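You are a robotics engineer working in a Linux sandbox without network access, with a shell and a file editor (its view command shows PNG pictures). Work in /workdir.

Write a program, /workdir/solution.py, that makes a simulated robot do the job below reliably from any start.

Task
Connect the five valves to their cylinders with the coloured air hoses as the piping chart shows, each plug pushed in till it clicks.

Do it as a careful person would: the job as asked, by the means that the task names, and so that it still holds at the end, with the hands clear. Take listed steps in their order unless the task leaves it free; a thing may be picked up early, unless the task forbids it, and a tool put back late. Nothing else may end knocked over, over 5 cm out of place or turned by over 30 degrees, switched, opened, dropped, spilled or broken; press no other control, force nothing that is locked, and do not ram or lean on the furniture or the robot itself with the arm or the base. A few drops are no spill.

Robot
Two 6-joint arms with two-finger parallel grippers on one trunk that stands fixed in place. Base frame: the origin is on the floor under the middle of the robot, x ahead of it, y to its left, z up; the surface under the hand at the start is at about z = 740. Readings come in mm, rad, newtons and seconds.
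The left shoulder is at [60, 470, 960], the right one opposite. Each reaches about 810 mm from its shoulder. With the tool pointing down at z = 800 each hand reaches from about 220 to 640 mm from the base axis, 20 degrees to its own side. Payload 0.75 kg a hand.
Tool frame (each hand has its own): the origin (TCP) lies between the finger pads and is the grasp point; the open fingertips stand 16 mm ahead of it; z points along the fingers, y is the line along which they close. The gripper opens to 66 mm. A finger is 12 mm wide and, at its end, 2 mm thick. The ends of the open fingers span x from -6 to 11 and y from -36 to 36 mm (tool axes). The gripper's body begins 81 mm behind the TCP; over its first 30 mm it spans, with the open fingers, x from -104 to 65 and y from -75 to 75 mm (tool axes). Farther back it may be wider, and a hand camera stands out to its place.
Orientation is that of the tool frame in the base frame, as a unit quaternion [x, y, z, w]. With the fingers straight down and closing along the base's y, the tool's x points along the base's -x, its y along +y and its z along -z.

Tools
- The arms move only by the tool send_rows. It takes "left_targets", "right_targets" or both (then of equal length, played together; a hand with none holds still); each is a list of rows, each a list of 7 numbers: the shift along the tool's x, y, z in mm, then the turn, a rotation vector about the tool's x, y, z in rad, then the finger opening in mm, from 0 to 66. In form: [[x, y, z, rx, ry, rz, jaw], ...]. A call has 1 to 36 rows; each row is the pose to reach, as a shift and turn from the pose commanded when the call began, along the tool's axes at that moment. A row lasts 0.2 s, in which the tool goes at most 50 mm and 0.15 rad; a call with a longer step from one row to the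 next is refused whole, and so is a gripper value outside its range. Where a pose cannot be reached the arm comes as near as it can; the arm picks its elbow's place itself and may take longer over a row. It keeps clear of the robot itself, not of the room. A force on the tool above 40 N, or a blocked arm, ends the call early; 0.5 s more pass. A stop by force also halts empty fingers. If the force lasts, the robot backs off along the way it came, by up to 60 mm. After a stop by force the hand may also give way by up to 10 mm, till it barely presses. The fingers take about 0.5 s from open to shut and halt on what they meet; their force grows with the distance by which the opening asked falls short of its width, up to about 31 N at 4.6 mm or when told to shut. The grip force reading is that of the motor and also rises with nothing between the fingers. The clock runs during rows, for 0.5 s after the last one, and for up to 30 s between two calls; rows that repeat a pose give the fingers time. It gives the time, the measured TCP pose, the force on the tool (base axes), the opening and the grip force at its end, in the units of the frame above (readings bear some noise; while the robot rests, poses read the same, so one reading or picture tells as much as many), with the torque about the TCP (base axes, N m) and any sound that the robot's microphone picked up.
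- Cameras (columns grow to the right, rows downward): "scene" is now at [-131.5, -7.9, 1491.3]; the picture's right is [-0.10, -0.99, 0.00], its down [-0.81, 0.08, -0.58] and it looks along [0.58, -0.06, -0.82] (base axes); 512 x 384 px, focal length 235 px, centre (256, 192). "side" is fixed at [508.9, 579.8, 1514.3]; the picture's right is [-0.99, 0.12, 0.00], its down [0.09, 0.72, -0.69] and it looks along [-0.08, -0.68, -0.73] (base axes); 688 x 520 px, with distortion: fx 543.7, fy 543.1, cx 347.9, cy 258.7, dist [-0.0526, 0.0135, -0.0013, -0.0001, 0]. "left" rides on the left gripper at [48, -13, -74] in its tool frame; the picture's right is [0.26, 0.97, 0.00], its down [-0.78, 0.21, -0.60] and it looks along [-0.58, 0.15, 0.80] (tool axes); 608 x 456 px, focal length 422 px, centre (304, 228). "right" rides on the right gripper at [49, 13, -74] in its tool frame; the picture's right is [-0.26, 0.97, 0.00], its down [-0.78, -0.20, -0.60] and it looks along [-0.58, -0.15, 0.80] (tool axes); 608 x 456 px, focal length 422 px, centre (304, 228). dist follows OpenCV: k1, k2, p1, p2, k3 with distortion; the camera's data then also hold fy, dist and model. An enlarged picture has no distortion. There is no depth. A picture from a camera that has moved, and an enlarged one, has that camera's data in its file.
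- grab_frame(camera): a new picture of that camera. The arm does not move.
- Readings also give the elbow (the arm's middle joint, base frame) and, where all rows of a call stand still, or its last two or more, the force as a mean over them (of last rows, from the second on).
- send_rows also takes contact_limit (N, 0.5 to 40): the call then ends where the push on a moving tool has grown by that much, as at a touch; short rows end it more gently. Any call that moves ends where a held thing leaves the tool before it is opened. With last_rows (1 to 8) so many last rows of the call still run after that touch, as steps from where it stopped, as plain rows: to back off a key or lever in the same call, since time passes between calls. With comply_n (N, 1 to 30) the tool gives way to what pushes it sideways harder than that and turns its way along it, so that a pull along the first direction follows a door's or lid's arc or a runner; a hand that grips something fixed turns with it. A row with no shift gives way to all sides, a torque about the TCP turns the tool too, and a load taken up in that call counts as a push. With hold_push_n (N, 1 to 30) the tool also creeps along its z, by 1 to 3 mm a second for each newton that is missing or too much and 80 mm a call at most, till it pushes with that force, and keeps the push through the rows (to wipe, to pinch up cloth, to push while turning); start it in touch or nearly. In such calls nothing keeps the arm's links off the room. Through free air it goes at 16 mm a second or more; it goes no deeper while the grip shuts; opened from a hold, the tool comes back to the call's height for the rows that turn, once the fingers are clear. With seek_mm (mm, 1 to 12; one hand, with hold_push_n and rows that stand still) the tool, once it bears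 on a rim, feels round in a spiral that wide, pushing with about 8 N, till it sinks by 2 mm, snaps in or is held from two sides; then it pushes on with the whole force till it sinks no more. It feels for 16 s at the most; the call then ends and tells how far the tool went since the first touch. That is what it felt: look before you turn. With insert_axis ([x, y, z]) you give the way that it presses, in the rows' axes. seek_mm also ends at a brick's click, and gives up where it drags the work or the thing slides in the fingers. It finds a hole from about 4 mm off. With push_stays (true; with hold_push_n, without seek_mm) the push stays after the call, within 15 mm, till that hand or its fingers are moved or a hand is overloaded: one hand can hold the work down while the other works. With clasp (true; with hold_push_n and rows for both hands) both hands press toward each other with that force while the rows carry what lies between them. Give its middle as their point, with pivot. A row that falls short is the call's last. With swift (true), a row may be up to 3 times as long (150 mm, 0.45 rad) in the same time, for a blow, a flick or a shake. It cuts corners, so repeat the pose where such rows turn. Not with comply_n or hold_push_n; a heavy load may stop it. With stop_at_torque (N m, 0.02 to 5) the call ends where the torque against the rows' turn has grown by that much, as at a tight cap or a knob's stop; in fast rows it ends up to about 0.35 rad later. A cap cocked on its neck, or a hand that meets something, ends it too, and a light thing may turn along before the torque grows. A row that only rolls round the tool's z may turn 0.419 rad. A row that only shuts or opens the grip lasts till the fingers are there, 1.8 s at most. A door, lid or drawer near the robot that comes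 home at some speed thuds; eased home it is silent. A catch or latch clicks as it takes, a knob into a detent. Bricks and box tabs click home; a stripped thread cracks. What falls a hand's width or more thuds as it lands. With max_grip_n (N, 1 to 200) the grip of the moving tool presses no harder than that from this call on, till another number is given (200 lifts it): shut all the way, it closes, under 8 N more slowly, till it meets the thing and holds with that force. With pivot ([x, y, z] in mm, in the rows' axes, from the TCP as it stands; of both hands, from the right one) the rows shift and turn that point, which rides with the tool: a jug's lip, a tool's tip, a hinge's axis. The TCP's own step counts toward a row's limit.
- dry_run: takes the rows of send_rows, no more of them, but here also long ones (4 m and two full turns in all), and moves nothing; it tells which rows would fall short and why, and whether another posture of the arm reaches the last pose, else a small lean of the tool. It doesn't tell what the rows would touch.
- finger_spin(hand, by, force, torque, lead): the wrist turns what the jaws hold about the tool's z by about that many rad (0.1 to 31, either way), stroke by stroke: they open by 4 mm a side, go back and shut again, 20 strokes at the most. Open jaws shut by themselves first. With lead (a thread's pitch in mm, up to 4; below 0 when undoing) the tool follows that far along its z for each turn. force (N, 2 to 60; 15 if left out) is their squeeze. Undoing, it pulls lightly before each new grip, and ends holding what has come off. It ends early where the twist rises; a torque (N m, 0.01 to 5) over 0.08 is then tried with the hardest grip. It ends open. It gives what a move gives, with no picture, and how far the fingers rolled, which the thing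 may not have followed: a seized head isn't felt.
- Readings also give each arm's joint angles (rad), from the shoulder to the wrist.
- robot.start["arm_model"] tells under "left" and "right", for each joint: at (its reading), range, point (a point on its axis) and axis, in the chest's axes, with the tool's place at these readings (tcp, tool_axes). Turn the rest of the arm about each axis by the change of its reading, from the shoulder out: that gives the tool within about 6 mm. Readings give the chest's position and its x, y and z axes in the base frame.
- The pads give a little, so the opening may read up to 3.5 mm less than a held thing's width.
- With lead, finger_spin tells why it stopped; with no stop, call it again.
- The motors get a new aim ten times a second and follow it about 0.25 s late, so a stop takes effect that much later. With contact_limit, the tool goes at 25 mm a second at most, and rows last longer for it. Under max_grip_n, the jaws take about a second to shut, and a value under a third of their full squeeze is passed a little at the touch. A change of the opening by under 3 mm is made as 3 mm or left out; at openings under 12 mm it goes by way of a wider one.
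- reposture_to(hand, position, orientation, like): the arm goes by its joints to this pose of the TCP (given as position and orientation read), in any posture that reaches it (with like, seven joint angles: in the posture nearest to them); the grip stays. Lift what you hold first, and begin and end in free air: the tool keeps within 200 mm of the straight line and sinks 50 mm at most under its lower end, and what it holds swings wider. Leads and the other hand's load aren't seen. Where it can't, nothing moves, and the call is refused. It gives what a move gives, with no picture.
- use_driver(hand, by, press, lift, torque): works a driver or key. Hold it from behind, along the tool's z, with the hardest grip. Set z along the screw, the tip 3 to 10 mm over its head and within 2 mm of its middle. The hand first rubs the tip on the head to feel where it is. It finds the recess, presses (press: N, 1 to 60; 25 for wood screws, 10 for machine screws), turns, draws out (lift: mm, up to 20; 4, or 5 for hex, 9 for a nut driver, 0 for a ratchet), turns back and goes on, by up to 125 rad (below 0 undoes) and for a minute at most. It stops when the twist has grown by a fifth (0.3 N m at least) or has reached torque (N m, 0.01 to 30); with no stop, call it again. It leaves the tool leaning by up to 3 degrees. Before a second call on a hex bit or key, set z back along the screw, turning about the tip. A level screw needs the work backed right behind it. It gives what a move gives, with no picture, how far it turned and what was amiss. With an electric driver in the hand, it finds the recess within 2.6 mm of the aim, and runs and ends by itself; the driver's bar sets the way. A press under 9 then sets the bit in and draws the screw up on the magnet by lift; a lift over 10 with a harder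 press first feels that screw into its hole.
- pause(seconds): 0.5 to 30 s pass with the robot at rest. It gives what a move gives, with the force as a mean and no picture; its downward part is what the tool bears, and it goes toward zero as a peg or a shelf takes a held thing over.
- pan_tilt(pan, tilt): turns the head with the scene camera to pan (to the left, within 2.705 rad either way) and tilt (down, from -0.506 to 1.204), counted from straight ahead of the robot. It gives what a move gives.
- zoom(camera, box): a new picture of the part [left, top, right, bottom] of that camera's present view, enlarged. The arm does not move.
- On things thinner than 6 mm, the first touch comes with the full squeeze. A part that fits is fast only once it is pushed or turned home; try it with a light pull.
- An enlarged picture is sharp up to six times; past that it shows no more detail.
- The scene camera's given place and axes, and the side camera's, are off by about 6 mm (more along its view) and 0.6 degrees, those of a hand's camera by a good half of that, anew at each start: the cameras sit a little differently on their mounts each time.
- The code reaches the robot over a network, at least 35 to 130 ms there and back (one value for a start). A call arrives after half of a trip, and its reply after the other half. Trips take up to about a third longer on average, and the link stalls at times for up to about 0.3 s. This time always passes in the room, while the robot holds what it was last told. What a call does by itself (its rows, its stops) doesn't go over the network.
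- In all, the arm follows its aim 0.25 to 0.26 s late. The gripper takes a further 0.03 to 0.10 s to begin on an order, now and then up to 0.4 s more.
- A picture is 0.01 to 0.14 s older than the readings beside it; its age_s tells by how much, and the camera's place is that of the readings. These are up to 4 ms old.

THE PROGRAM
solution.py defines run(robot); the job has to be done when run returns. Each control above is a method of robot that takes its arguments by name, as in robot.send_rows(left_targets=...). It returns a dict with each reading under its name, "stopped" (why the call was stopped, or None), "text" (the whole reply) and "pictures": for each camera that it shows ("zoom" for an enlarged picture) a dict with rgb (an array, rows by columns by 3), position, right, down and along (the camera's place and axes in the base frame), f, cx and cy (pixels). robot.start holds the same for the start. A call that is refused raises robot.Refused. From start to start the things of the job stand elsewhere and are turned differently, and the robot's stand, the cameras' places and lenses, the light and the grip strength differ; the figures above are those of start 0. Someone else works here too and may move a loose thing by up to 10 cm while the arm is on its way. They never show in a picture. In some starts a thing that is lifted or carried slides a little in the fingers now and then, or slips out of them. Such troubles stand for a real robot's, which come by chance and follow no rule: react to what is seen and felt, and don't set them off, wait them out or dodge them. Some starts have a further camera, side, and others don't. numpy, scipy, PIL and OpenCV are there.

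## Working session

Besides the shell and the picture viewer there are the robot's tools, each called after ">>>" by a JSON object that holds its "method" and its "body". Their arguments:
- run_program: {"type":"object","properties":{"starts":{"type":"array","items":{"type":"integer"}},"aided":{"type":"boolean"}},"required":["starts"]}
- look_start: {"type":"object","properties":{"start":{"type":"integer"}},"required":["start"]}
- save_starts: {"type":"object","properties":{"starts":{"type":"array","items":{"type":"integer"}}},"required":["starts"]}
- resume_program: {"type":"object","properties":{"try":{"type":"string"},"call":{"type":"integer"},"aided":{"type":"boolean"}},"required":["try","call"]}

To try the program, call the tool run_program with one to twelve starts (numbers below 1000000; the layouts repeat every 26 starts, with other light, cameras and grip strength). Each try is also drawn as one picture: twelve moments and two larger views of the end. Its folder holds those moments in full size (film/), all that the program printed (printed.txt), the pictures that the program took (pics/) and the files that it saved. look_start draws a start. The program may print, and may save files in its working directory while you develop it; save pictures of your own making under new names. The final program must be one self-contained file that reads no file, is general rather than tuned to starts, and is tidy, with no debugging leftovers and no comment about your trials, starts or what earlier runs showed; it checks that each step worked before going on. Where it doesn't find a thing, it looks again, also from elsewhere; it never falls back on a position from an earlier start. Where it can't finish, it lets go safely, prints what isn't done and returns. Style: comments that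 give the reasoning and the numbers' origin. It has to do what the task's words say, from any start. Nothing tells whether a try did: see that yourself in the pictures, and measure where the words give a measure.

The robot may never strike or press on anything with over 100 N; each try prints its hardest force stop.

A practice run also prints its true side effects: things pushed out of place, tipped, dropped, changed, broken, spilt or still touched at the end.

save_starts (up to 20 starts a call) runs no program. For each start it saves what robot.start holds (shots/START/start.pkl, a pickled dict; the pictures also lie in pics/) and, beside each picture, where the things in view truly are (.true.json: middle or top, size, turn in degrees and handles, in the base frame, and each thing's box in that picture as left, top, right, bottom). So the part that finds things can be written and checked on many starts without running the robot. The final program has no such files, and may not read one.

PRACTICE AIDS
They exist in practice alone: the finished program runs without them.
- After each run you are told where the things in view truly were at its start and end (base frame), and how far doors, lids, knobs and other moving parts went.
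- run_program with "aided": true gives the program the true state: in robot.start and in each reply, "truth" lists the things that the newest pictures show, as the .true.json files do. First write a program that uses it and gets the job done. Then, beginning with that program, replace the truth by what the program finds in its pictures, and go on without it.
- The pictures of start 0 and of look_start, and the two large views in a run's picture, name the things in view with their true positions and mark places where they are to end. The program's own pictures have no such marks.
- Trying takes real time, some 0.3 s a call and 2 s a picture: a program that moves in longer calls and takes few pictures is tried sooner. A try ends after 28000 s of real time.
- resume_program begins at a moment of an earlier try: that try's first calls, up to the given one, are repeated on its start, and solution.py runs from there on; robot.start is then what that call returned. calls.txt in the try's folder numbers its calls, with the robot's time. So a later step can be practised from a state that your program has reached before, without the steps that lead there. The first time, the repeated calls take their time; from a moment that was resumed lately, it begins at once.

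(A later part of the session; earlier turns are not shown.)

>>> {"method": "run_program", "body": {"starts": [281,283,284,285,288,291,292,296,298,299,304,308]}}

```text
start 281: the program ran to its end; ended at 906 s after 630 calls; force stops 0; side effects: none; picture: runs/040_start281/film.png
truly, at the start (base frame, mm): red air hose middle [437.0, -147.0, 745.0]; red hose plug middle [428.0, 79.0, 748.0], turned -178.0 degrees; red hose plug middle [447.0, -373.0, 748.0], turned -178.0 degrees; blue air hose middle [283.0, 76.0, 745.0]; blue hose plug middle [276.0, 302.0, 748.0], turned 2.0 degrees; blue hose plug middle [289.0, -150.0, 748.0], turned -179.0 degrees; yellow air hose middle [477.0, -17.0, 745.0]; yellow hose plug middle [496.0, 209.0, 748.0], turned 175.0 degrees; yellow hose plug middle [459.0, -243.0, 748.0], turned 175.0 degrees; black air hose middle [348.0, -38.0, 745.0]; black hose plug middle [353.0, 189.0, 748.0], turned 178.0 degrees; black hose plug middle [343.0, -264.0, 748.0], turned 178.0 degrees; green air hose middle [405.0, -54.0, 745.0]; green hose plug middle [411.0, 173.0, 748.0], turned 178.0 degrees; green hose plug middle [399.0, -280.0, 748.0], turned 178.0 degrees; red tape gun middle [458.0, 427.0, 769.0], turned 5.0 degrees
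truly, at the end (base frame, mm): red air hose middle [416.0, 132.0, 764.0]; red hose plug middle [531.0, 54.0, 780.0], turned -89.0 degrees; red hose plug middle [531.0, 205.0, 780.0], turned -91.0 degrees; blue air hose middle [420.0, -87.0, 769.0]; blue hose plug middle [531.0, -195.0, 780.0], turned 87.0 degrees; blue hose plug middle [531.0, 12.0, 780.0], turned 95.0 degrees; yellow air hose middle [417.0, 56.0, 761.0]; yellow hose plug middle [531.0, -30.0, 780.0], turned 88.0 degrees; yellow hose plug middle [531.0, 135.0, 780.0], turned 91.0 degrees; black air hose middle [428.0, -196.0, 768.0]; black hose plug middle [532.0, -325.0, 780.0], turned 90.0 degrees; black hose plug middle [531.0, -72.0, 780.0], turned 92.0 degrees; green air hose middle [417.0, -180.0, 760.0]; green hose plug middle [532.0, -260.0, 780.0], turned -88.0 degrees; green hose plug middle [532.0, -114.0, 780.0], turned -91.0 degrees; red tape gun middle [458.0, 427.0, 769.0], turned 5.0 degrees
All ten plugs have clicked into their ports.

start 283: the program ran to its end; ended at 992 s after 675 calls; force stops 0; side effects: none; picture: runs/040_start283/film.png
truly, at the start (base frame, mm): red air hose middle [450.0, 67.0, 745.0]; red hose plug middle [488.0, 290.0, 748.0], turned 171.0 degrees; red hose plug middle [422.0, -158.0, 748.0], turned 177.0 degrees; blue air hose middle [311.0, -10.0, 745.0]; blue hose plug middle [299.0, 216.0, 748.0], turned 3.0 degrees; blue hose plug middle [323.0, -236.0, 748.0], turned -177.0 degrees; yellow air hose middle [470.0, -83.0, 746.0]; yellow hose plug middle [530.0, 130.0, 747.0], turned 154.0 degrees; yellow hose plug middle [477.0, -306.0, 747.0], turned 12.0 degrees; black air hose middle [379.0, -137.0, 745.0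]; black hose plug middle [338.0, 86.0, 748.0], turned -170.0 degrees; black hose plug middle [420.0, -359.0, 748.0], turned -170.0 degrees; green air hose middle [462.0, 31.0, 746.0]; green hose plug middle [417.0, 252.0, 747.0], turned 6.0 degrees; green hose plug middle [503.0, -192.0, 747.0], turned -171.0 degrees
truly, at the end (base frame, mm): red air hose middle [416.0, 135.0, 763.0]; red hose plug middle [531.0, 54.0, 780.0], turned 88.0 degrees; red hose plug middle [531.0, 205.0, 780.0], turned 91.0 degrees; blue air hose middle [420.0, -86.0, 771.0]; blue hose plug middle [532.0, -195.0, 780.0], turned 88.0 degrees; blue hose plug middle [531.0, 12.0, 780.0], turned 90.0 degrees; yellow air hose middle [417.0, 52.0, 762.0]; yellow hose plug middle [531.0, -30.0, 780.0], turned 90.0 degrees; yellow hose plug middle [531.0, 135.0, 780.0], turned 90.0 degrees; black air hose middle [428.0, -195.0, 768.0]; black hose plug middle [532.0, -325.0, 780.0], turned 88.0 degrees; black hose plug middle [531.0, -72.0, 780.0], turned 92.0 degrees; green air hose middle [417.0, -182.0, 761.0]; green hose plug middle [532.0, -260.0, 780.0], turned 89.0 degrees; green hose plug middle [532.0, -114.0, 780.0], turned 92.0 degrees; red tape gun middle [458.0, 427.0, 769.0], turned 5.0 degrees
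Setback with the yellow hose: it lies awkwardly
Setback with the yellow hose: it lies awkwardly
All ten plugs have clicked into their ports.

start 284: the program ran to its end; ended at 1073 s after 717 calls; force stops 0; side effects: none; picture: runs/040_start284/film.png
truly, at the start (base frame, mm): red air hose middle [447.0, -127.0, 745.0]; red hose plug middle [398.0, 94.0, 748.0], turned -166.0 degrees; red hose plug middle [479.0, -351.0, 748.0], turned 8.0 degrees; blue air hose middle [283.0, -97.0, 745.0]; blue hose plug middle [290.0, 130.0, 748.0], turned -2.0 degrees; blue hose plug middle [276.0, -323.0, 748.0], turned 178.0 degrees; yellow air hose middle [477.0, -30.0, 745.0]; yellow hose plug middle [444.0, 194.0, 748.0], turned -31.0 degrees; yellow hose plug middle [507.0, -254.0, 748.0], turned -172.0 degrees; black air hose middle [337.0, -139.0, 745.0]; black hose plug middle [341.0, 88.0, 748.0], turned 179.0 degrees; black hose plug middle [333.0, -365.0, 748.0], turned 179.0 degrees; green air hose middle [433.0, 45.0, 746.0]; green hose plug middle [478.0, 267.0, 747.0], turned -11.0 degrees; green hose plug middle [379.0, -175.0, 747.0], turned 166.0 degrees
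truly, at the end (base frame, mm): red air hose middle [416.0, 134.0, 762.0]; red hose plug middle [531.0, 54.0, 780.0], turned 89.0 degrees; red hose plug middle [531.0, 205.0, 780.0], turned 90.0 degrees; blue air hose middle [420.0, -90.0, 769.0]; blue hose plug middle [532.0, -195.0, 780.0], turned -90.0 degrees; blue hose plug middle [531.0, 12.0, 780.0], turned -89.0 degrees; yellow air hose middle [417.0, 57.0, 761.0]; yellow hose plug middle [531.0, -30.0, 780.0], turned 90.0 degrees; yellow hose plug middle [531.0, 135.0, 780.0], turned 92.0 degrees; black air hose middle [428.0, -196.0, 767.0]; black hose plug middle [531.0, -325.0, 780.0], turned -88.0 degrees; black hose plug middle [531.0, -72.0, 780.0], turned -90.0 degrees; green air hose middle [417.0, -179.0, 761.0]; green hose plug middle [531.0, -260.0, 780.0], turned -88.0 degrees; green hose plug middle [531.0, -114.0, 780.0], turned -91.0 degrees; red tape gun middle [459.0, 427.0, 769.0], turned 5.0 degrees
All ten plugs have clicked into their ports.

start 285: the program ran to its end; ended at 892 s after 624 calls; force stops 0; side effects: none; picture: runs/040_start285/film.png
truly, at the start (base frame, mm): red air hose middle [505.0, -80.0, 745.0]; red hose plug middle [513.0, 146.0, 748.0], turned 177.0 degrees; red hose plug middle [497.0, -307.0, 748.0], turned 177.0 degrees; blue air hose middle [287.0, -58.0, 745.0]; blue hose plug middle [275.0, 168.0, 748.0], turned 3.0 degrees; blue hose plug middle [298.0, -284.0, 748.0], turned -177.0 degrees; yellow air hose middle [450.0, -50.0, 745.0]; yellow hose plug middle [436.0, 176.0, 748.0], turned -177.0 degrees; yellow hose plug middle [464.0, -276.0, 748.0], turned -177.0 degrees; black air hose middle [323.0, 35.0, 745.0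]; black hose plug middle [364.0, 258.0, 748.0], turned 169.0 degrees; black hose plug middle [281.0, -187.0, 748.0], turned -26.0 degrees; green air hose middle [474.0, -168.0, 745.0]; green hose plug middle [474.0, 59.0, 748.0], turned 180.0 degrees; green hose plug middle [475.0, -394.0, 748.0], turned 180.0 degrees
truly, at the end (base frame, mm): red air hose middle [416.0, 133.0, 762.0]; red hose plug middle [531.0, 54.0, 780.0], turned 91.0 degrees; red hose plug middle [531.0, 205.0, 780.0], turned 90.0 degrees; blue air hose middle [420.0, -89.0, 769.0]; blue hose plug middle [532.0, -195.0, 780.0], turned -89.0 degrees; blue hose plug middle [531.0, 12.0, 780.0], turned -92.0 degrees; yellow air hose middle [417.0, 57.0, 765.0]; yellow hose plug middle [531.0, -30.0, 780.0], turned 88.0 degrees; yellow hose plug middle [531.0, 135.0, 780.0], turned 91.0 degrees; black air hose middle [428.0, -195.0, 768.0]; black hose plug middle [531.0, -325.0, 780.0], turned 89.0 degrees; black hose plug middle [531.0, -72.0, 780.0], turned 90.0 degrees; green air hose middle [417.0, -182.0, 761.0]; green hose plug middle [531.0, -260.0, 780.0], turned -70.0 degrees; green hose plug middle [531.0, -114.0, 780.0], turned -93.0 degrees; red tape gun middle [459.0, 427.0, 769.0], turned 5.0 degrees
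Setback with the red hose: stopped in row 2 (left hand): the held thing left the tool; the commanded pose is now the measured one
Setback with the black hose: something is in the way of a finger
All ten plugs have clicked into their ports.

start 288: the program ran to its end; ended at 930 s after 650 calls; force stops 0; side effects: none; picture: runs/040_start288/film.png
truly, at the start (base frame, mm): red air hose middle [424.0, 34.0, 746.0]; red hose plug middle [473.0, 255.0, 748.0], turned 174.0 degrees; red hose plug middle [372.0, -186.0, 747.0], turned -16.0 degrees; blue air hose middle [306.0, -5.0, 745.0]; blue hose plug middle [314.0, 221.0, 748.0], turned -2.0 degrees; blue hose plug middle [298.0, -231.0, 748.0], turned 178.0 degrees; yellow air hose middle [473.0, -128.0, 745.0]; yellow hose plug middle [473.0, 98.0, 748.0], turned 180.0 degrees; yellow hose plug middle [475.0, -355.0, 748.0], turned 180.0 degrees; black air hose middle [336.0, -93.0, 745.0]; black hose plug middle [349.0, 133.0, 748.0], turned 176.0 degrees; black hose plug middle [323.0, -319.0, 748.0], turned 176.0 degrees; green air hose middle [413.0, -23.0, 746.0]; green hose plug middle [352.0, 195.0, 747.0], turned -158.0 degrees; green hose plug middle [448.0, -246.0, 747.0], turned 4.0 degrees
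truly, at the end (base frame, mm): red air hose middle [417.0, 122.0, 764.0]; red hose plug middle [531.0, 54.0, 780.0], turned 91.0 degrees; red hose plug middle [531.0, 205.0, 780.0], turned -89.0 degrees; blue air hose middle [421.0, -89.0, 768.0]; blue hose plug middle [531.0, -195.0, 780.0], turned -89.0 degrees; blue hose plug middle [531.0, 12.0, 780.0], turned -90.0 degrees; yellow air hose middle [417.0, 57.0, 764.0]; yellow hose plug middle [531.0, -30.0, 780.0], turned 86.0 degrees; yellow hose plug middle [531.0, 135.0, 780.0], turned 90.0 degrees; black air hose middle [428.0, -196.0, 767.0]; black hose plug middle [531.0, -325.0, 780.0], turned -89.0 degrees; black hose plug middle [531.0, -72.0, 780.0], turned -91.0 degrees; green air hose middle [417.0, -182.0, 761.0]; green hose plug middle [531.0, -260.0, 780.0], turned 90.0 degrees; green hose plug middle [531.0, -114.0, 780.0], turned 91.0 degrees; red tape gun middle [459.0, 427.0, 769.0], turned 5.0 degrees
All ten plugs have clicked into their ports.

start 291: the program ran to its end; ended at 1037 s after 661 calls; force stops 0; side effects: none; picture: runs/040_start291/film.png
truly, at the start (base frame, mm): red air hose middle [425.0, -186.0, 745.0]; red hose plug middle [427.0, 41.0, 748.0], turned 2.0 degrees; red hose plug middle [423.0, -412.0, 748.0], turned 179.0 degrees; blue air hose middle [341.0, -33.0, 745.0]; blue hose plug middle [352.0, 192.0, 747.0], turned 180.0 degrees; blue hose plug middle [285.0, -246.0, 748.0], turned -38.0 degrees; yellow air hose middle [462.0, -147.0, 745.0]; yellow hose plug middle [465.0, 80.0, 748.0], turned 179.0 degrees; yellow hose plug middle [459.0, -373.0, 748.0], turned 179.0 degrees; black air hose middle [345.0, -194.0, 747.0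]; black hose plug middle [504.0, -59.0, 747.0], turned 115.0 degrees; black hose plug middle [284.0, -400.0, 747.0], turned -1.0 degrees; green air hose middle [409.0, -91.0, 745.0]; green hose plug middle [419.0, 135.0, 748.0], turned 177.0 degrees; green hose plug middle [400.0, -318.0, 748.0], turned 176.0 degrees
truly, at the end (base frame, mm): red air hose middle [416.0, 80.0, 763.0]; red hose plug middle [531.0, 4.0, 780.0], turned 90.0 degrees; red hose plug middle [531.0, 155.0, 780.0], turned 90.0 degrees; blue air hose middle [421.0, -144.0, 767.0]; blue hose plug middle [531.0, -245.0, 780.0], turned -91.0 degrees; blue hose plug middle [531.0, -38.0, 780.0], turned -89.0 degrees; yellow air hose middle [416.0, 8.0, 767.0]; yellow hose plug middle [531.0, -80.0, 780.0], turned -87.0 degrees; yellow hose plug middle [531.0, 85.0, 780.0], turned -107.0 degrees; black air hose middle [429.0, -245.0, 761.0]; black hose plug middle [531.0, -375.0, 780.0], turned 89.0 degrees; black hose plug middle [531.0, -122.0, 780.0], turned 91.0 degrees; green air hose middle [417.0, -233.0, 762.0]; green hose plug middle [531.0, -310.0, 780.0], turned -89.0 degrees; green hose plug middle [531.0, -164.0, 780.0], turned -91.0 degrees; red tape gun middle [459.0, 377.0, 769.0], turned 5.0 degrees
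Setback with the red hose: the plug sits badly in the fingers
All ten plugs have clicked into their ports.

start 292: the program ran to its end; ended at 892 s after 616 calls; force stops 0; side effects: none; picture: runs/040_start292/film.png
truly, at the start (base frame, mm): red air hose middle [492.0, -10.0, 748.0]; red hose plug middle [453.0, 213.0, 747.0], turned 12.0 degrees; red hose plug middle [524.0, -232.0, 748.0], turned -162.0 degrees; blue air hose middle [300.0, -53.0, 745.0]; blue hose plug middle [318.0, 173.0, 748.0], turned -4.0 degrees; blue hose plug middle [283.0, -279.0, 748.0], turned 175.0 degrees; yellow air hose middle [436.0, -11.0, 746.0]; yellow hose plug middle [503.0, 202.0, 748.0], turned -36.0 degrees; yellow hose plug middle [424.0, -235.0, 747.0], turned -174.0 degrees; black air hose middle [333.0, -183.0, 745.0]; black hose plug middle [326.0, 43.0, 748.0], turned -179.0 degrees; black hose plug middle [340.0, -409.0, 748.0], turned -179.0 degrees; green air hose middle [503.0, -140.0, 745.0]; green hose plug middle [520.0, 83.0, 747.0], turned -10.0 degrees; green hose plug middle [482.0, -365.0, 747.0], turned 174.0 degrees
truly, at the end (base frame, mm): red air hose middle [416.0, 84.0, 763.0]; red hose plug middle [531.0, 4.0, 780.0], turned 89.0 degrees; red hose plug middle [531.0, 155.0, 780.0], turned 89.0 degrees; blue air hose middle [421.0, -139.0, 769.0]; blue hose plug middle [531.0, -245.0, 780.0], turned -102.0 degrees; blue hose plug middle [531.0, -38.0, 780.0], turned -91.0 degrees; yellow air hose middle [418.0, 7.0, 761.0]; yellow hose plug middle [531.0, -80.0, 780.0], turned -89.0 degrees; yellow hose plug middle [531.0, 85.0, 780.0], turned -90.0 degrees; black air hose middle [428.0, -246.0, 767.0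]; black hose plug middle [532.0, -375.0, 780.0], turned -90.0 degrees; black hose plug middle [531.0, -122.0, 780.0], turned -91.0 degrees; green air hose middle [417.0, -232.0, 761.0]; green hose plug middle [531.0, -310.0, 780.0], turned -87.0 degrees; green hose plug middle [531.0, -164.0, 780.0], turned -91.0 degrees; red tape gun middle [459.0, 377.0, 769.0], turned 5.0 degrees
All ten plugs have clicked into their ports.

start 296: the program ran to its end; ended at 833 s after 588 calls; force stops 1, the hardest at 40 N; side effects: none; picture: runs/040_start296/film.png
truly, at the start (base frame, mm): red air hose middle [425.0, -57.0, 745.0]; red hose plug middle [421.0, 169.0, 748.0], turned -180.0 degrees; red hose plug middle [430.0, -284.0, 748.0], turned -179.0 degrees; blue air hose middle [321.0, 34.0, 745.0]; blue hose plug middle [337.0, 260.0, 748.0], turned -4.0 degrees; blue hose plug middle [304.0, -192.0, 748.0], turned 175.0 degrees; yellow air hose middle [506.0, 61.0, 745.0]; yellow hose plug middle [507.0, 287.0, 748.0], turned 179.0 degrees; yellow hose plug middle [505.0, -166.0, 748.0], turned 179.0 degrees; black air hose middle [340.0, -190.0, 745.0]; black hose plug middle [342.0, 37.0, 748.0], turned 179.0 degrees; black hose plug middle [338.0, -416.0, 748.0], turned 179.0 degrees; green air hose middle [376.0, -101.0, 745.0]; green hose plug middle [366.0, 125.0, 748.0], turned -178.0 degrees; green hose plug middle [385.0, -327.0, 748.0], turned -178.0 degrees; red tape gun middle [459.0, 427.0, 769.0], turned 5.0 degrees
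truly, at the end (base frame, mm): red air hose middle [416.0, 134.0, 763.0]; red hose plug middle [531.0, 54.0, 780.0], turned 85.0 degrees; red hose plug middle [531.0, 205.0, 780.0], turned 90.0 degrees; blue air hose middle [421.0, -89.0, 768.0]; blue hose plug middle [531.0, -195.0, 780.0], turned -88.0 degrees; blue hose plug middle [531.0, 12.0, 780.0], turned -91.0 degrees; yellow air hose middle [417.0, 57.0, 762.0]; yellow hose plug middle [531.0, -30.0, 780.0], turned 87.0 degrees; yellow hose plug middle [531.0, 135.0, 780.0], turned 90.0 degrees; black air hose middle [428.0, -195.0, 768.0]; black hose plug middle [531.0, -325.0, 780.0], turned 89.0 degrees; black hose plug middle [531.0, -72.0, 780.0], turned -93.0 degrees; green air hose middle [417.0, -183.0, 761.0]; green hose plug middle [531.0, -260.0, 780.0], turned 90.0 degrees; green hose plug middle [531.0, -114.0, 780.0], turned 91.0 degrees; red tape gun middle [459.0, 427.0, 769.0], turned 5.0 degrees
All ten plugs have clicked into their ports.

start 298: the program ran to its end; ended at 937 s after 637 calls; force stops 0; side effects: none; picture: runs/040_start298/film.png
truly, at the start (base frame, mm): red air hose middle [339.0, -38.0, 745.0]; red hose plug middle [300.0, 185.0, 748.0], turned -172.0 degrees; red hose plug middle [377.0, -262.0, 748.0], turned -172.0 degrees; blue air hose middle [246.0, -41.0, 745.0]; blue hose plug middle [230.0, 185.0, 748.0], turned 4.0 degrees; blue hose plug middle [262.0, -267.0, 748.0], turned -176.0 degrees; yellow air hose middle [389.0, -184.0, 745.0]; yellow hose plug middle [405.0, 42.0, 748.0], turned 176.0 degrees; yellow hose plug middle [374.0, -410.0, 748.0], turned 176.0 degrees; black air hose middle [338.0, -220.0, 745.0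]; black hose plug middle [341.0, 6.0, 748.0], turned -4.0 degrees; black hose plug middle [332.0, -446.0, 747.0], turned 179.0 degrees; green air hose middle [457.0, 36.0, 745.0]; green hose plug middle [475.0, 261.0, 748.0], turned 175.0 degrees; green hose plug middle [437.0, -190.0, 748.0], turned 175.0 degrees; piping chart middle [743.0, -165.0, 940.0], turned -93.0 degrees
truly, at the end (base frame, mm): red air hose middle [367.0, 84.0, 762.0]; red hose plug middle [481.0, 4.0, 780.0], turned -90.0 degrees; red hose plug middle [481.0, 155.0, 780.0], turned -95.0 degrees; blue air hose middle [371.0, -138.0, 768.0]; blue hose plug middle [481.0, -245.0, 780.0], turned -88.0 degrees; blue hose plug middle [481.0, -38.0, 780.0], turned -91.0 degrees; yellow air hose middle [367.0, 7.0, 764.0]; yellow hose plug middle [481.0, -80.0, 780.0], turned 89.0 degrees; yellow hose plug middle [481.0, 85.0, 780.0], turned 91.0 degrees; black air hose middle [378.0, -246.0, 766.0]; black hose plug middle [482.0, -375.0, 780.0], turned -90.0 degrees; black hose plug middle [481.0, -122.0, 780.0], turned -90.0 degrees; green air hose middle [367.0, -231.0, 760.0]; green hose plug middle [481.0, -310.0, 780.0], turned 89.0 degrees; green hose plug middle [481.0, -164.0, 780.0], turned 91.0 degrees; red tape gun middle [409.0, 377.0, 769.0], turned 5.0 degrees
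All ten plugs have clicked into their ports.

start 299: the program ran to its end; ended at 1155 s after 824 calls; force stops 0; side effects: none; picture: runs/040_start299/film.png
truly, at the start (base frame, mm): red air hose middle [472.0, -160.0, 745.0]; red hose plug middle [425.0, 62.0, 748.0], turned 14.0 degrees; red hose plug middle [518.0, -382.0, 748.0], turned -171.0 degrees; blue air hose middle [288.0, 1.0, 745.0]; blue hose plug middle [296.0, 228.0, 748.0], turned -2.0 degrees; blue hose plug middle [279.0, -225.0, 748.0], turned 177.0 degrees; yellow air hose middle [469.0, -51.0, 746.0]; yellow hose plug middle [447.0, 175.0, 747.0], turned -174.0 degrees; yellow hose plug middle [482.0, -276.0, 748.0], turned -9.0 degrees; black air hose middle [333.0, -118.0, 745.0]; black hose plug middle [351.0, 108.0, 748.0], turned 175.0 degrees; black hose plug middle [315.0, -344.0, 748.0], turned 175.0 degrees; green air hose middle [401.0, -30.0, 745.0]; green hose plug middle [404.0, 196.0, 748.0], turned 179.0 degrees; green hose plug middle [398.0, -257.0, 748.0], turned 179.0 degrees
truly, at the end (base frame, mm): red air hose middle [416.0, 129.0, 764.0]; red hose plug middle [531.0, 54.0, 780.0], turned 90.0 degrees; red hose plug middle [531.0, 205.0, 780.0], turned 90.0 degrees; blue air hose middle [421.0, -89.0, 764.0]; blue hose plug middle [531.0, -195.0, 780.0], turned 90.0 degrees; blue hose plug middle [531.0, 12.0, 780.0], turned 154.0 degrees; yellow air hose middle [418.0, 58.0, 762.0]; yellow hose plug middle [531.0, -30.0, 780.0], turned 89.0 degrees; yellow hose plug middle [531.0, 135.0, 780.0], turned 89.0 degrees; black air hose middle [429.0, -195.0, 761.0]; black hose plug middle [531.0, -325.0, 780.0], turned 87.0 degrees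; black hose plug middle [531.0, -72.0, 780.0], turned 92.0 degrees; green air hose middle [416.0, -182.0, 764.0]; green hose plug middle [531.0, -260.0, 780.0], turned 92.0 degrees; green hose plug middle [531.0, -114.0, 780.0], turned 95.0 degrees; red tape gun middle [459.0, 427.0, 769.0], turned 5.0 degrees
Setback with the green hose: something is in the way of a finger
Setback with the red hose: something is in the way of a finger
Setback with the green hose: something is in the way of a finger
All ten plugs have clicked into their ports.

start 304: the program ran to its end; ended at 1034 s after 762 calls; force stops 1, the hardest at 40 N; side effects: none; picture: runs/040_start304/film.png
truly, at the start (base frame, mm): red air hose middle [347.0, -173.0, 748.0]; red hose plug middle [350.0, 54.0, 748.0], turned -3.0 degrees; red hose plug middle [335.0, -399.0, 748.0], turned 177.0 degrees; blue air hose middle [249.0, -19.0, 745.0]; blue hose plug middle [234.0, 207.0, 748.0], turned 4.0 degrees; blue hose plug middle [263.0, -245.0, 748.0], turned -177.0 degrees; yellow air hose middle [420.0, -188.0, 745.0]; yellow hose plug middle [420.0, 39.0, 748.0], turned 177.0 degrees; yellow hose plug middle [412.0, -413.0, 748.0], turned 174.0 degrees; black air hose middle [372.0, -116.0, 748.0]; black hose plug middle [256.0, 78.0, 748.0], turned -139.0 degrees; black hose plug middle [459.0, -323.0, 748.0], turned 8.0 degrees; green air hose middle [309.0, -64.0, 745.0]; green hose plug middle [299.0, 163.0, 748.0], turned -179.0 degrees; green hose plug middle [323.0, -290.0, 748.0], turned 6.0 degrees; piping chart middle [713.0, -93.0, 940.0], turned -93.0 degrees
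truly, at the end (base frame, mm): red air hose middle [367.0, 82.0, 763.0]; red hose plug middle [481.0, 4.0, 780.0], turned -89.0 degrees; red hose plug middle [481.0, 155.0, 780.0], turned -90.0 degrees; blue air hose middle [371.0, -138.0, 769.0]; blue hose plug middle [481.0, -245.0, 780.0], turned 91.0 degrees; blue hose plug middle [481.0, -38.0, 780.0], turned -67.0 degrees; yellow air hose middle [367.0, 7.0, 762.0]; yellow hose plug middle [481.0, -80.0, 780.0], turned -19.0 degrees; yellow hose plug middle [481.0, 85.0, 780.0], turned 92.0 degrees; black air hose middle [378.0, -248.0, 768.0]; black hose plug middle [481.0, -122.0, 780.0], turned 90.0 degrees; black hose plug middle [481.0, -375.0, 780.0], turned 90.0 degrees; green air hose middle [367.0, -231.0, 761.0]; green hose plug middle [481.0, -310.0, 780.0], turned 89.0 degrees; green hose plug middle [481.0, -164.0, 780.0], turned 89.0 degrees; red tape gun middle [409.0, 377.0, 769.0], turned 5.0 degrees
All ten plugs have clicked into their ports.

start 308: the program ran to its end; ended at 1040 s after 742 calls; force stops 1, the hardest at 40 N; side effects: none; picture: runs/040_start308/film.png
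truly, at the start (base frame, mm): red air hose middle [364.0, -206.0, 745.0]; red hose plug middle [360.0, 21.0, 748.0], turned -180.0 degrees; red hose plug middle [369.0, -432.0, 748.0], turned -180.0 degrees; blue air hose middle [266.0, -37.0, 745.0]; blue hose plug middle [279.0, 189.0, 748.0], turned -3.0 degrees; blue hose plug middle [254.0, -263.0, 748.0], turned 176.0 degrees; yellow air hose middle [414.0, -135.0, 746.0]; yellow hose plug middle [466.0, 84.0, 748.0], turned -28.0 degrees; yellow hose plug middle [383.0, -359.0, 747.0], turned 174.0 degrees; black air hose middle [284.0, -99.0, 745.0]; black hose plug middle [290.0, 127.0, 748.0], turned 178.0 degrees; black hose plug middle [277.0, -326.0, 748.0], turned 178.0 degrees; green air hose middle [428.0, 32.0, 745.0]; green hose plug middle [406.0, 258.0, 748.0], turned 7.0 degrees; green hose plug middle [449.0, -193.0, 748.0], turned 177.0 degrees; piping chart middle [712.0, -194.0, 940.0], turned -86.0 degrees
truly, at the end (base frame, mm): red air hose middle [366.0, 84.0, 764.0]; red hose plug middle [481.0, 4.0, 780.0], turned -87.0 degrees; red hose plug middle [481.0, 155.0, 780.0], turned 53.0 degrees; blue air hose middle [370.0, -139.0, 769.0]; blue hose plug middle [481.0, -245.0, 780.0], turned -88.0 degrees; blue hose plug middle [481.0, -38.0, 780.0], turned -90.0 degrees; yellow air hose middle [368.0, 6.0, 761.0]; yellow hose plug middle [481.0, -80.0, 780.0], turned -89.0 degrees; yellow hose plug middle [481.0, 85.0, 780.0], turned -92.0 degrees; black air hose middle [378.0, -245.0, 767.0]; black hose plug middle [481.0, -375.0, 780.0], turned -91.0 degrees; black hose plug middle [481.0, -122.0, 780.0], turned -90.0 degrees; green air hose middle [367.0, -229.0, 761.0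]; green hose plug middle [481.0, -310.0, 780.0], turned -79.0 degrees; green hose plug middle [481.0, -164.0, 780.0], turned -91.0 degrees; red tape gun middle [409.0, 377.0, 769.0], turned 5.0 degrees
All ten plugs have clicked into their ports.
```

View /workdir/runs/040_start285/film.png

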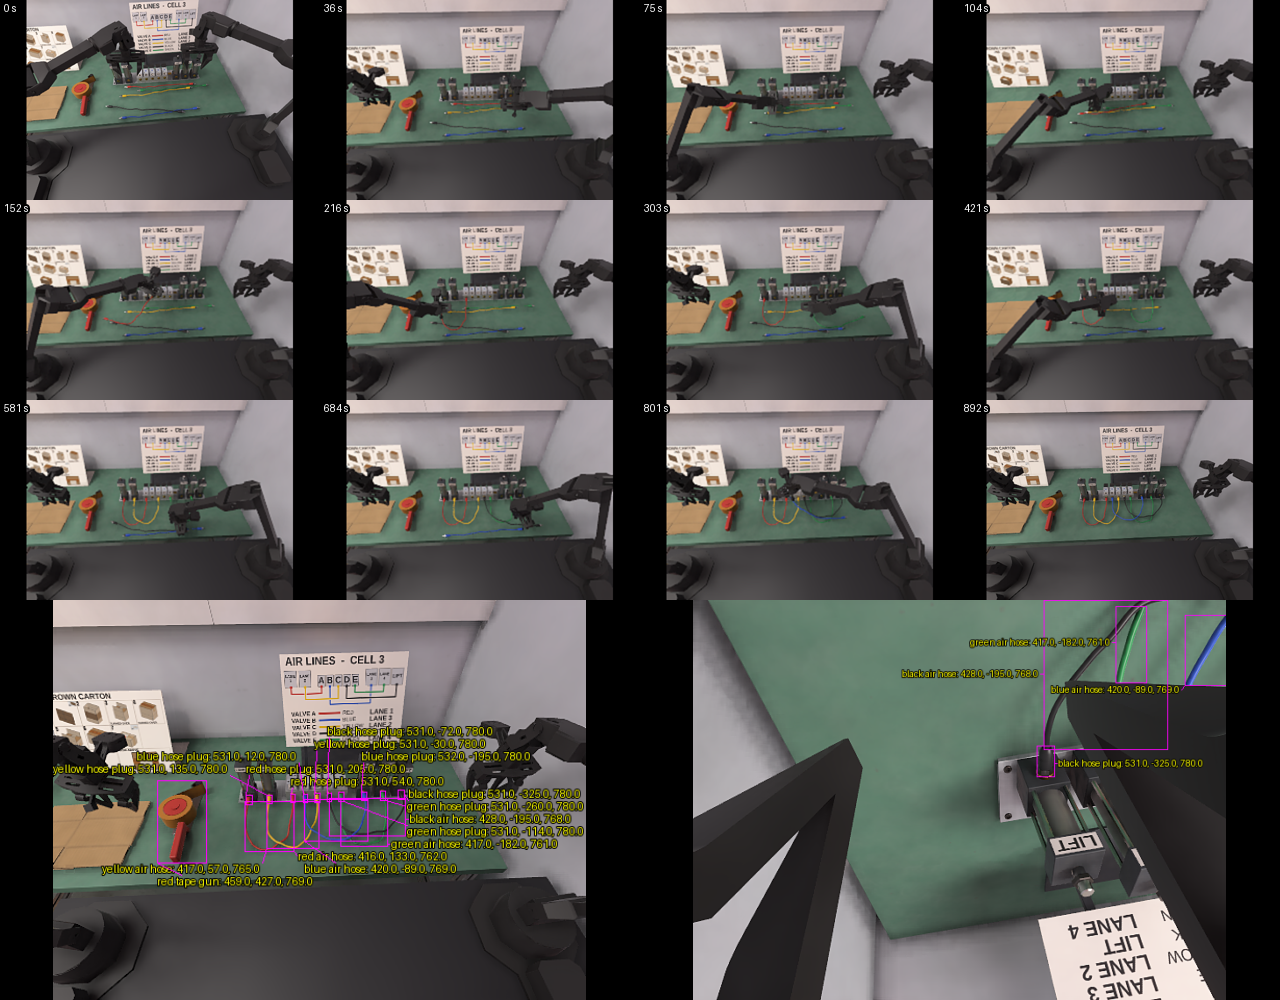

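```bash
cd /workdir && ls runs/040_start285 && cat runs/040_start285/printed.txt && grep -n -i "left the tool\|thud\|force" runs/040_start285/calls.txt | cut -c1-260 | head -20; for s in 296 304 308; do echo == $s; grep -n -i "stopped\|thud" runs/040_start$s/calls.txt | cut -c1-260 | head; done; head -5 runs/040_start285/calls.txt | cut -c1-300
```

```text
calls.txt
film
film.png
pics
printed.txt
solution.py
Setback with the red hose: stopped in row 2 (left hand): the held thing left the tool; the commanded pose is now the measured one
Setback with the black hose: something is in the way of a finger
All ten plugs have clicked into their ports.
== 296
== 304
== 308
1 2.1 s reposture_to
2 3.6 s reposture_to
3 4.7 s pan_tilt
4 4.8 s grab_frame
5 4.8 s zoom
```

```bash
cd /workdir && awk '{print $4}' runs/040_start285/calls.txt | sort | uniq -c; awk 'NF>4' runs/040_start285/calls.txt | head; for s in 296 304 308; do echo == $s; awk 'NF>4' runs/040_start$s/calls.txt | head -20; done; ls runs/040_start285/pics | head -30; ls runs/040_start285/pics | wc -l; ls runs/040_start285/film; sed -n 1,80p runs/040_start285/calls.txt | tr '\n' ';'
```

```text
     81 grab_frame
      1 pan_tilt
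      5 pause
      2 reposture_to
    489 send_rows
     46 zoom
== 296
== 304
== 308
000_left.json
000_left.png
000_right.json
000_right.png
000_scene.json
000_scene.png
000_side.json
000_side.png
004_scene.json
004_scene.png
005_zoom.json
005_zoom.png
006_zoom.json
006_zoom.png
007_zoom.json
007_zoom.png
008_zoom.json
008_zoom.png
009_left.json
009_left.png
012_left.json
012_left.png
014_left.json
014_left.png
017_left.json
017_left.png
020_left.json
020_left.png
024_right.json
024_right.png
262
00_0s.png
01_36s.png
02_75s.png
03_104s.png
04_152s.png
05_216s.png
06_303s.png
07_421s.png
08_581s.png
09_684s.png
10_801s.png
11_892s.png
1 2.1 s reposture_to;2 3.6 s reposture_to;3 4.7 s pan_tilt;4 4.8 s grab_frame;5 4.8 s zoom;6 4.9 s zoom;7 5.0 s zoom;8 6.6 s zoom;9 7.1 s grab_frame;10 10.1 s send_rows;11 10.2 s grab_frame;12 12.3 s send_rows;13 12.4 s grab_frame;14 16.7 s send_rows;15 16.7 s grab_frame;16 23.3 s send_rows;17 23.4 s grab_frame;18 25.1 s send_rows;19 30.9 s send_rows;20 31.0 s grab_frame;21 33.5 s send_rows;22 33.6 s grab_frame;23 36.1 s send_rows;24 36.2 s grab_frame;25 41.4 s send_rows;26 41.4 s grab_frame;27 48.5 s send_rows;28 48.6 s grab_frame;29 50.5 s send_rows;30 55.3 s send_rows;31 55.3 s zoom;32 55.4 s zoom;33 55.5 s zoom;34 63.8 s send_rows;35 63.8 s grab_frame;36 65.7 s send_rows;37 65.7 s grab_frame;38 66.9 s send_rows;39 67.9 s send_rows;40 68.8 s send_rows;41 69.8 s send_rows;42 70.7 s send_rows;43 71.9 s send_rows;44 72.8 s send_rows;45 73.8 s send_rows;46 74.7 s send_rows;47 76.1 s send_rows;48 77.5 s send_rows;49 80.8 s send_rows;50 82.0 s send_rows;51 83.5 s send_rows;52 84.9 s send_rows;53 86.2 s send_rows;54 87.8 s send_rows;55 89.2 s send_rows;56 94.4 s send_rows;57 94.4 s zoom;58 94.5 s zoom;59 94.5 s zoom;60 103.9 s send_rows;61 104.0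 s grab_frame;62 106.5 s send_rows;63 106.6 s grab_frame;64 107.9 s send_rows;65 108.9 s send_rows;66 109.8 s send_rows;67 110.8 s send_rows;68 111.7 s send_rows;69 112.7 s send_rows;70 113.6 s send_rows;71 114.6 s send_rows;72 115.6 s send_rows;73 116.5 s send_rows;74 117.8 s send_rows;75 119.2 s send_rows;76 119.2 s grab_frame;77 123.4 s send_rows;78 128.4 s send_rows;79 133.2 s send_rows;80 139.0 s send_rows;
```

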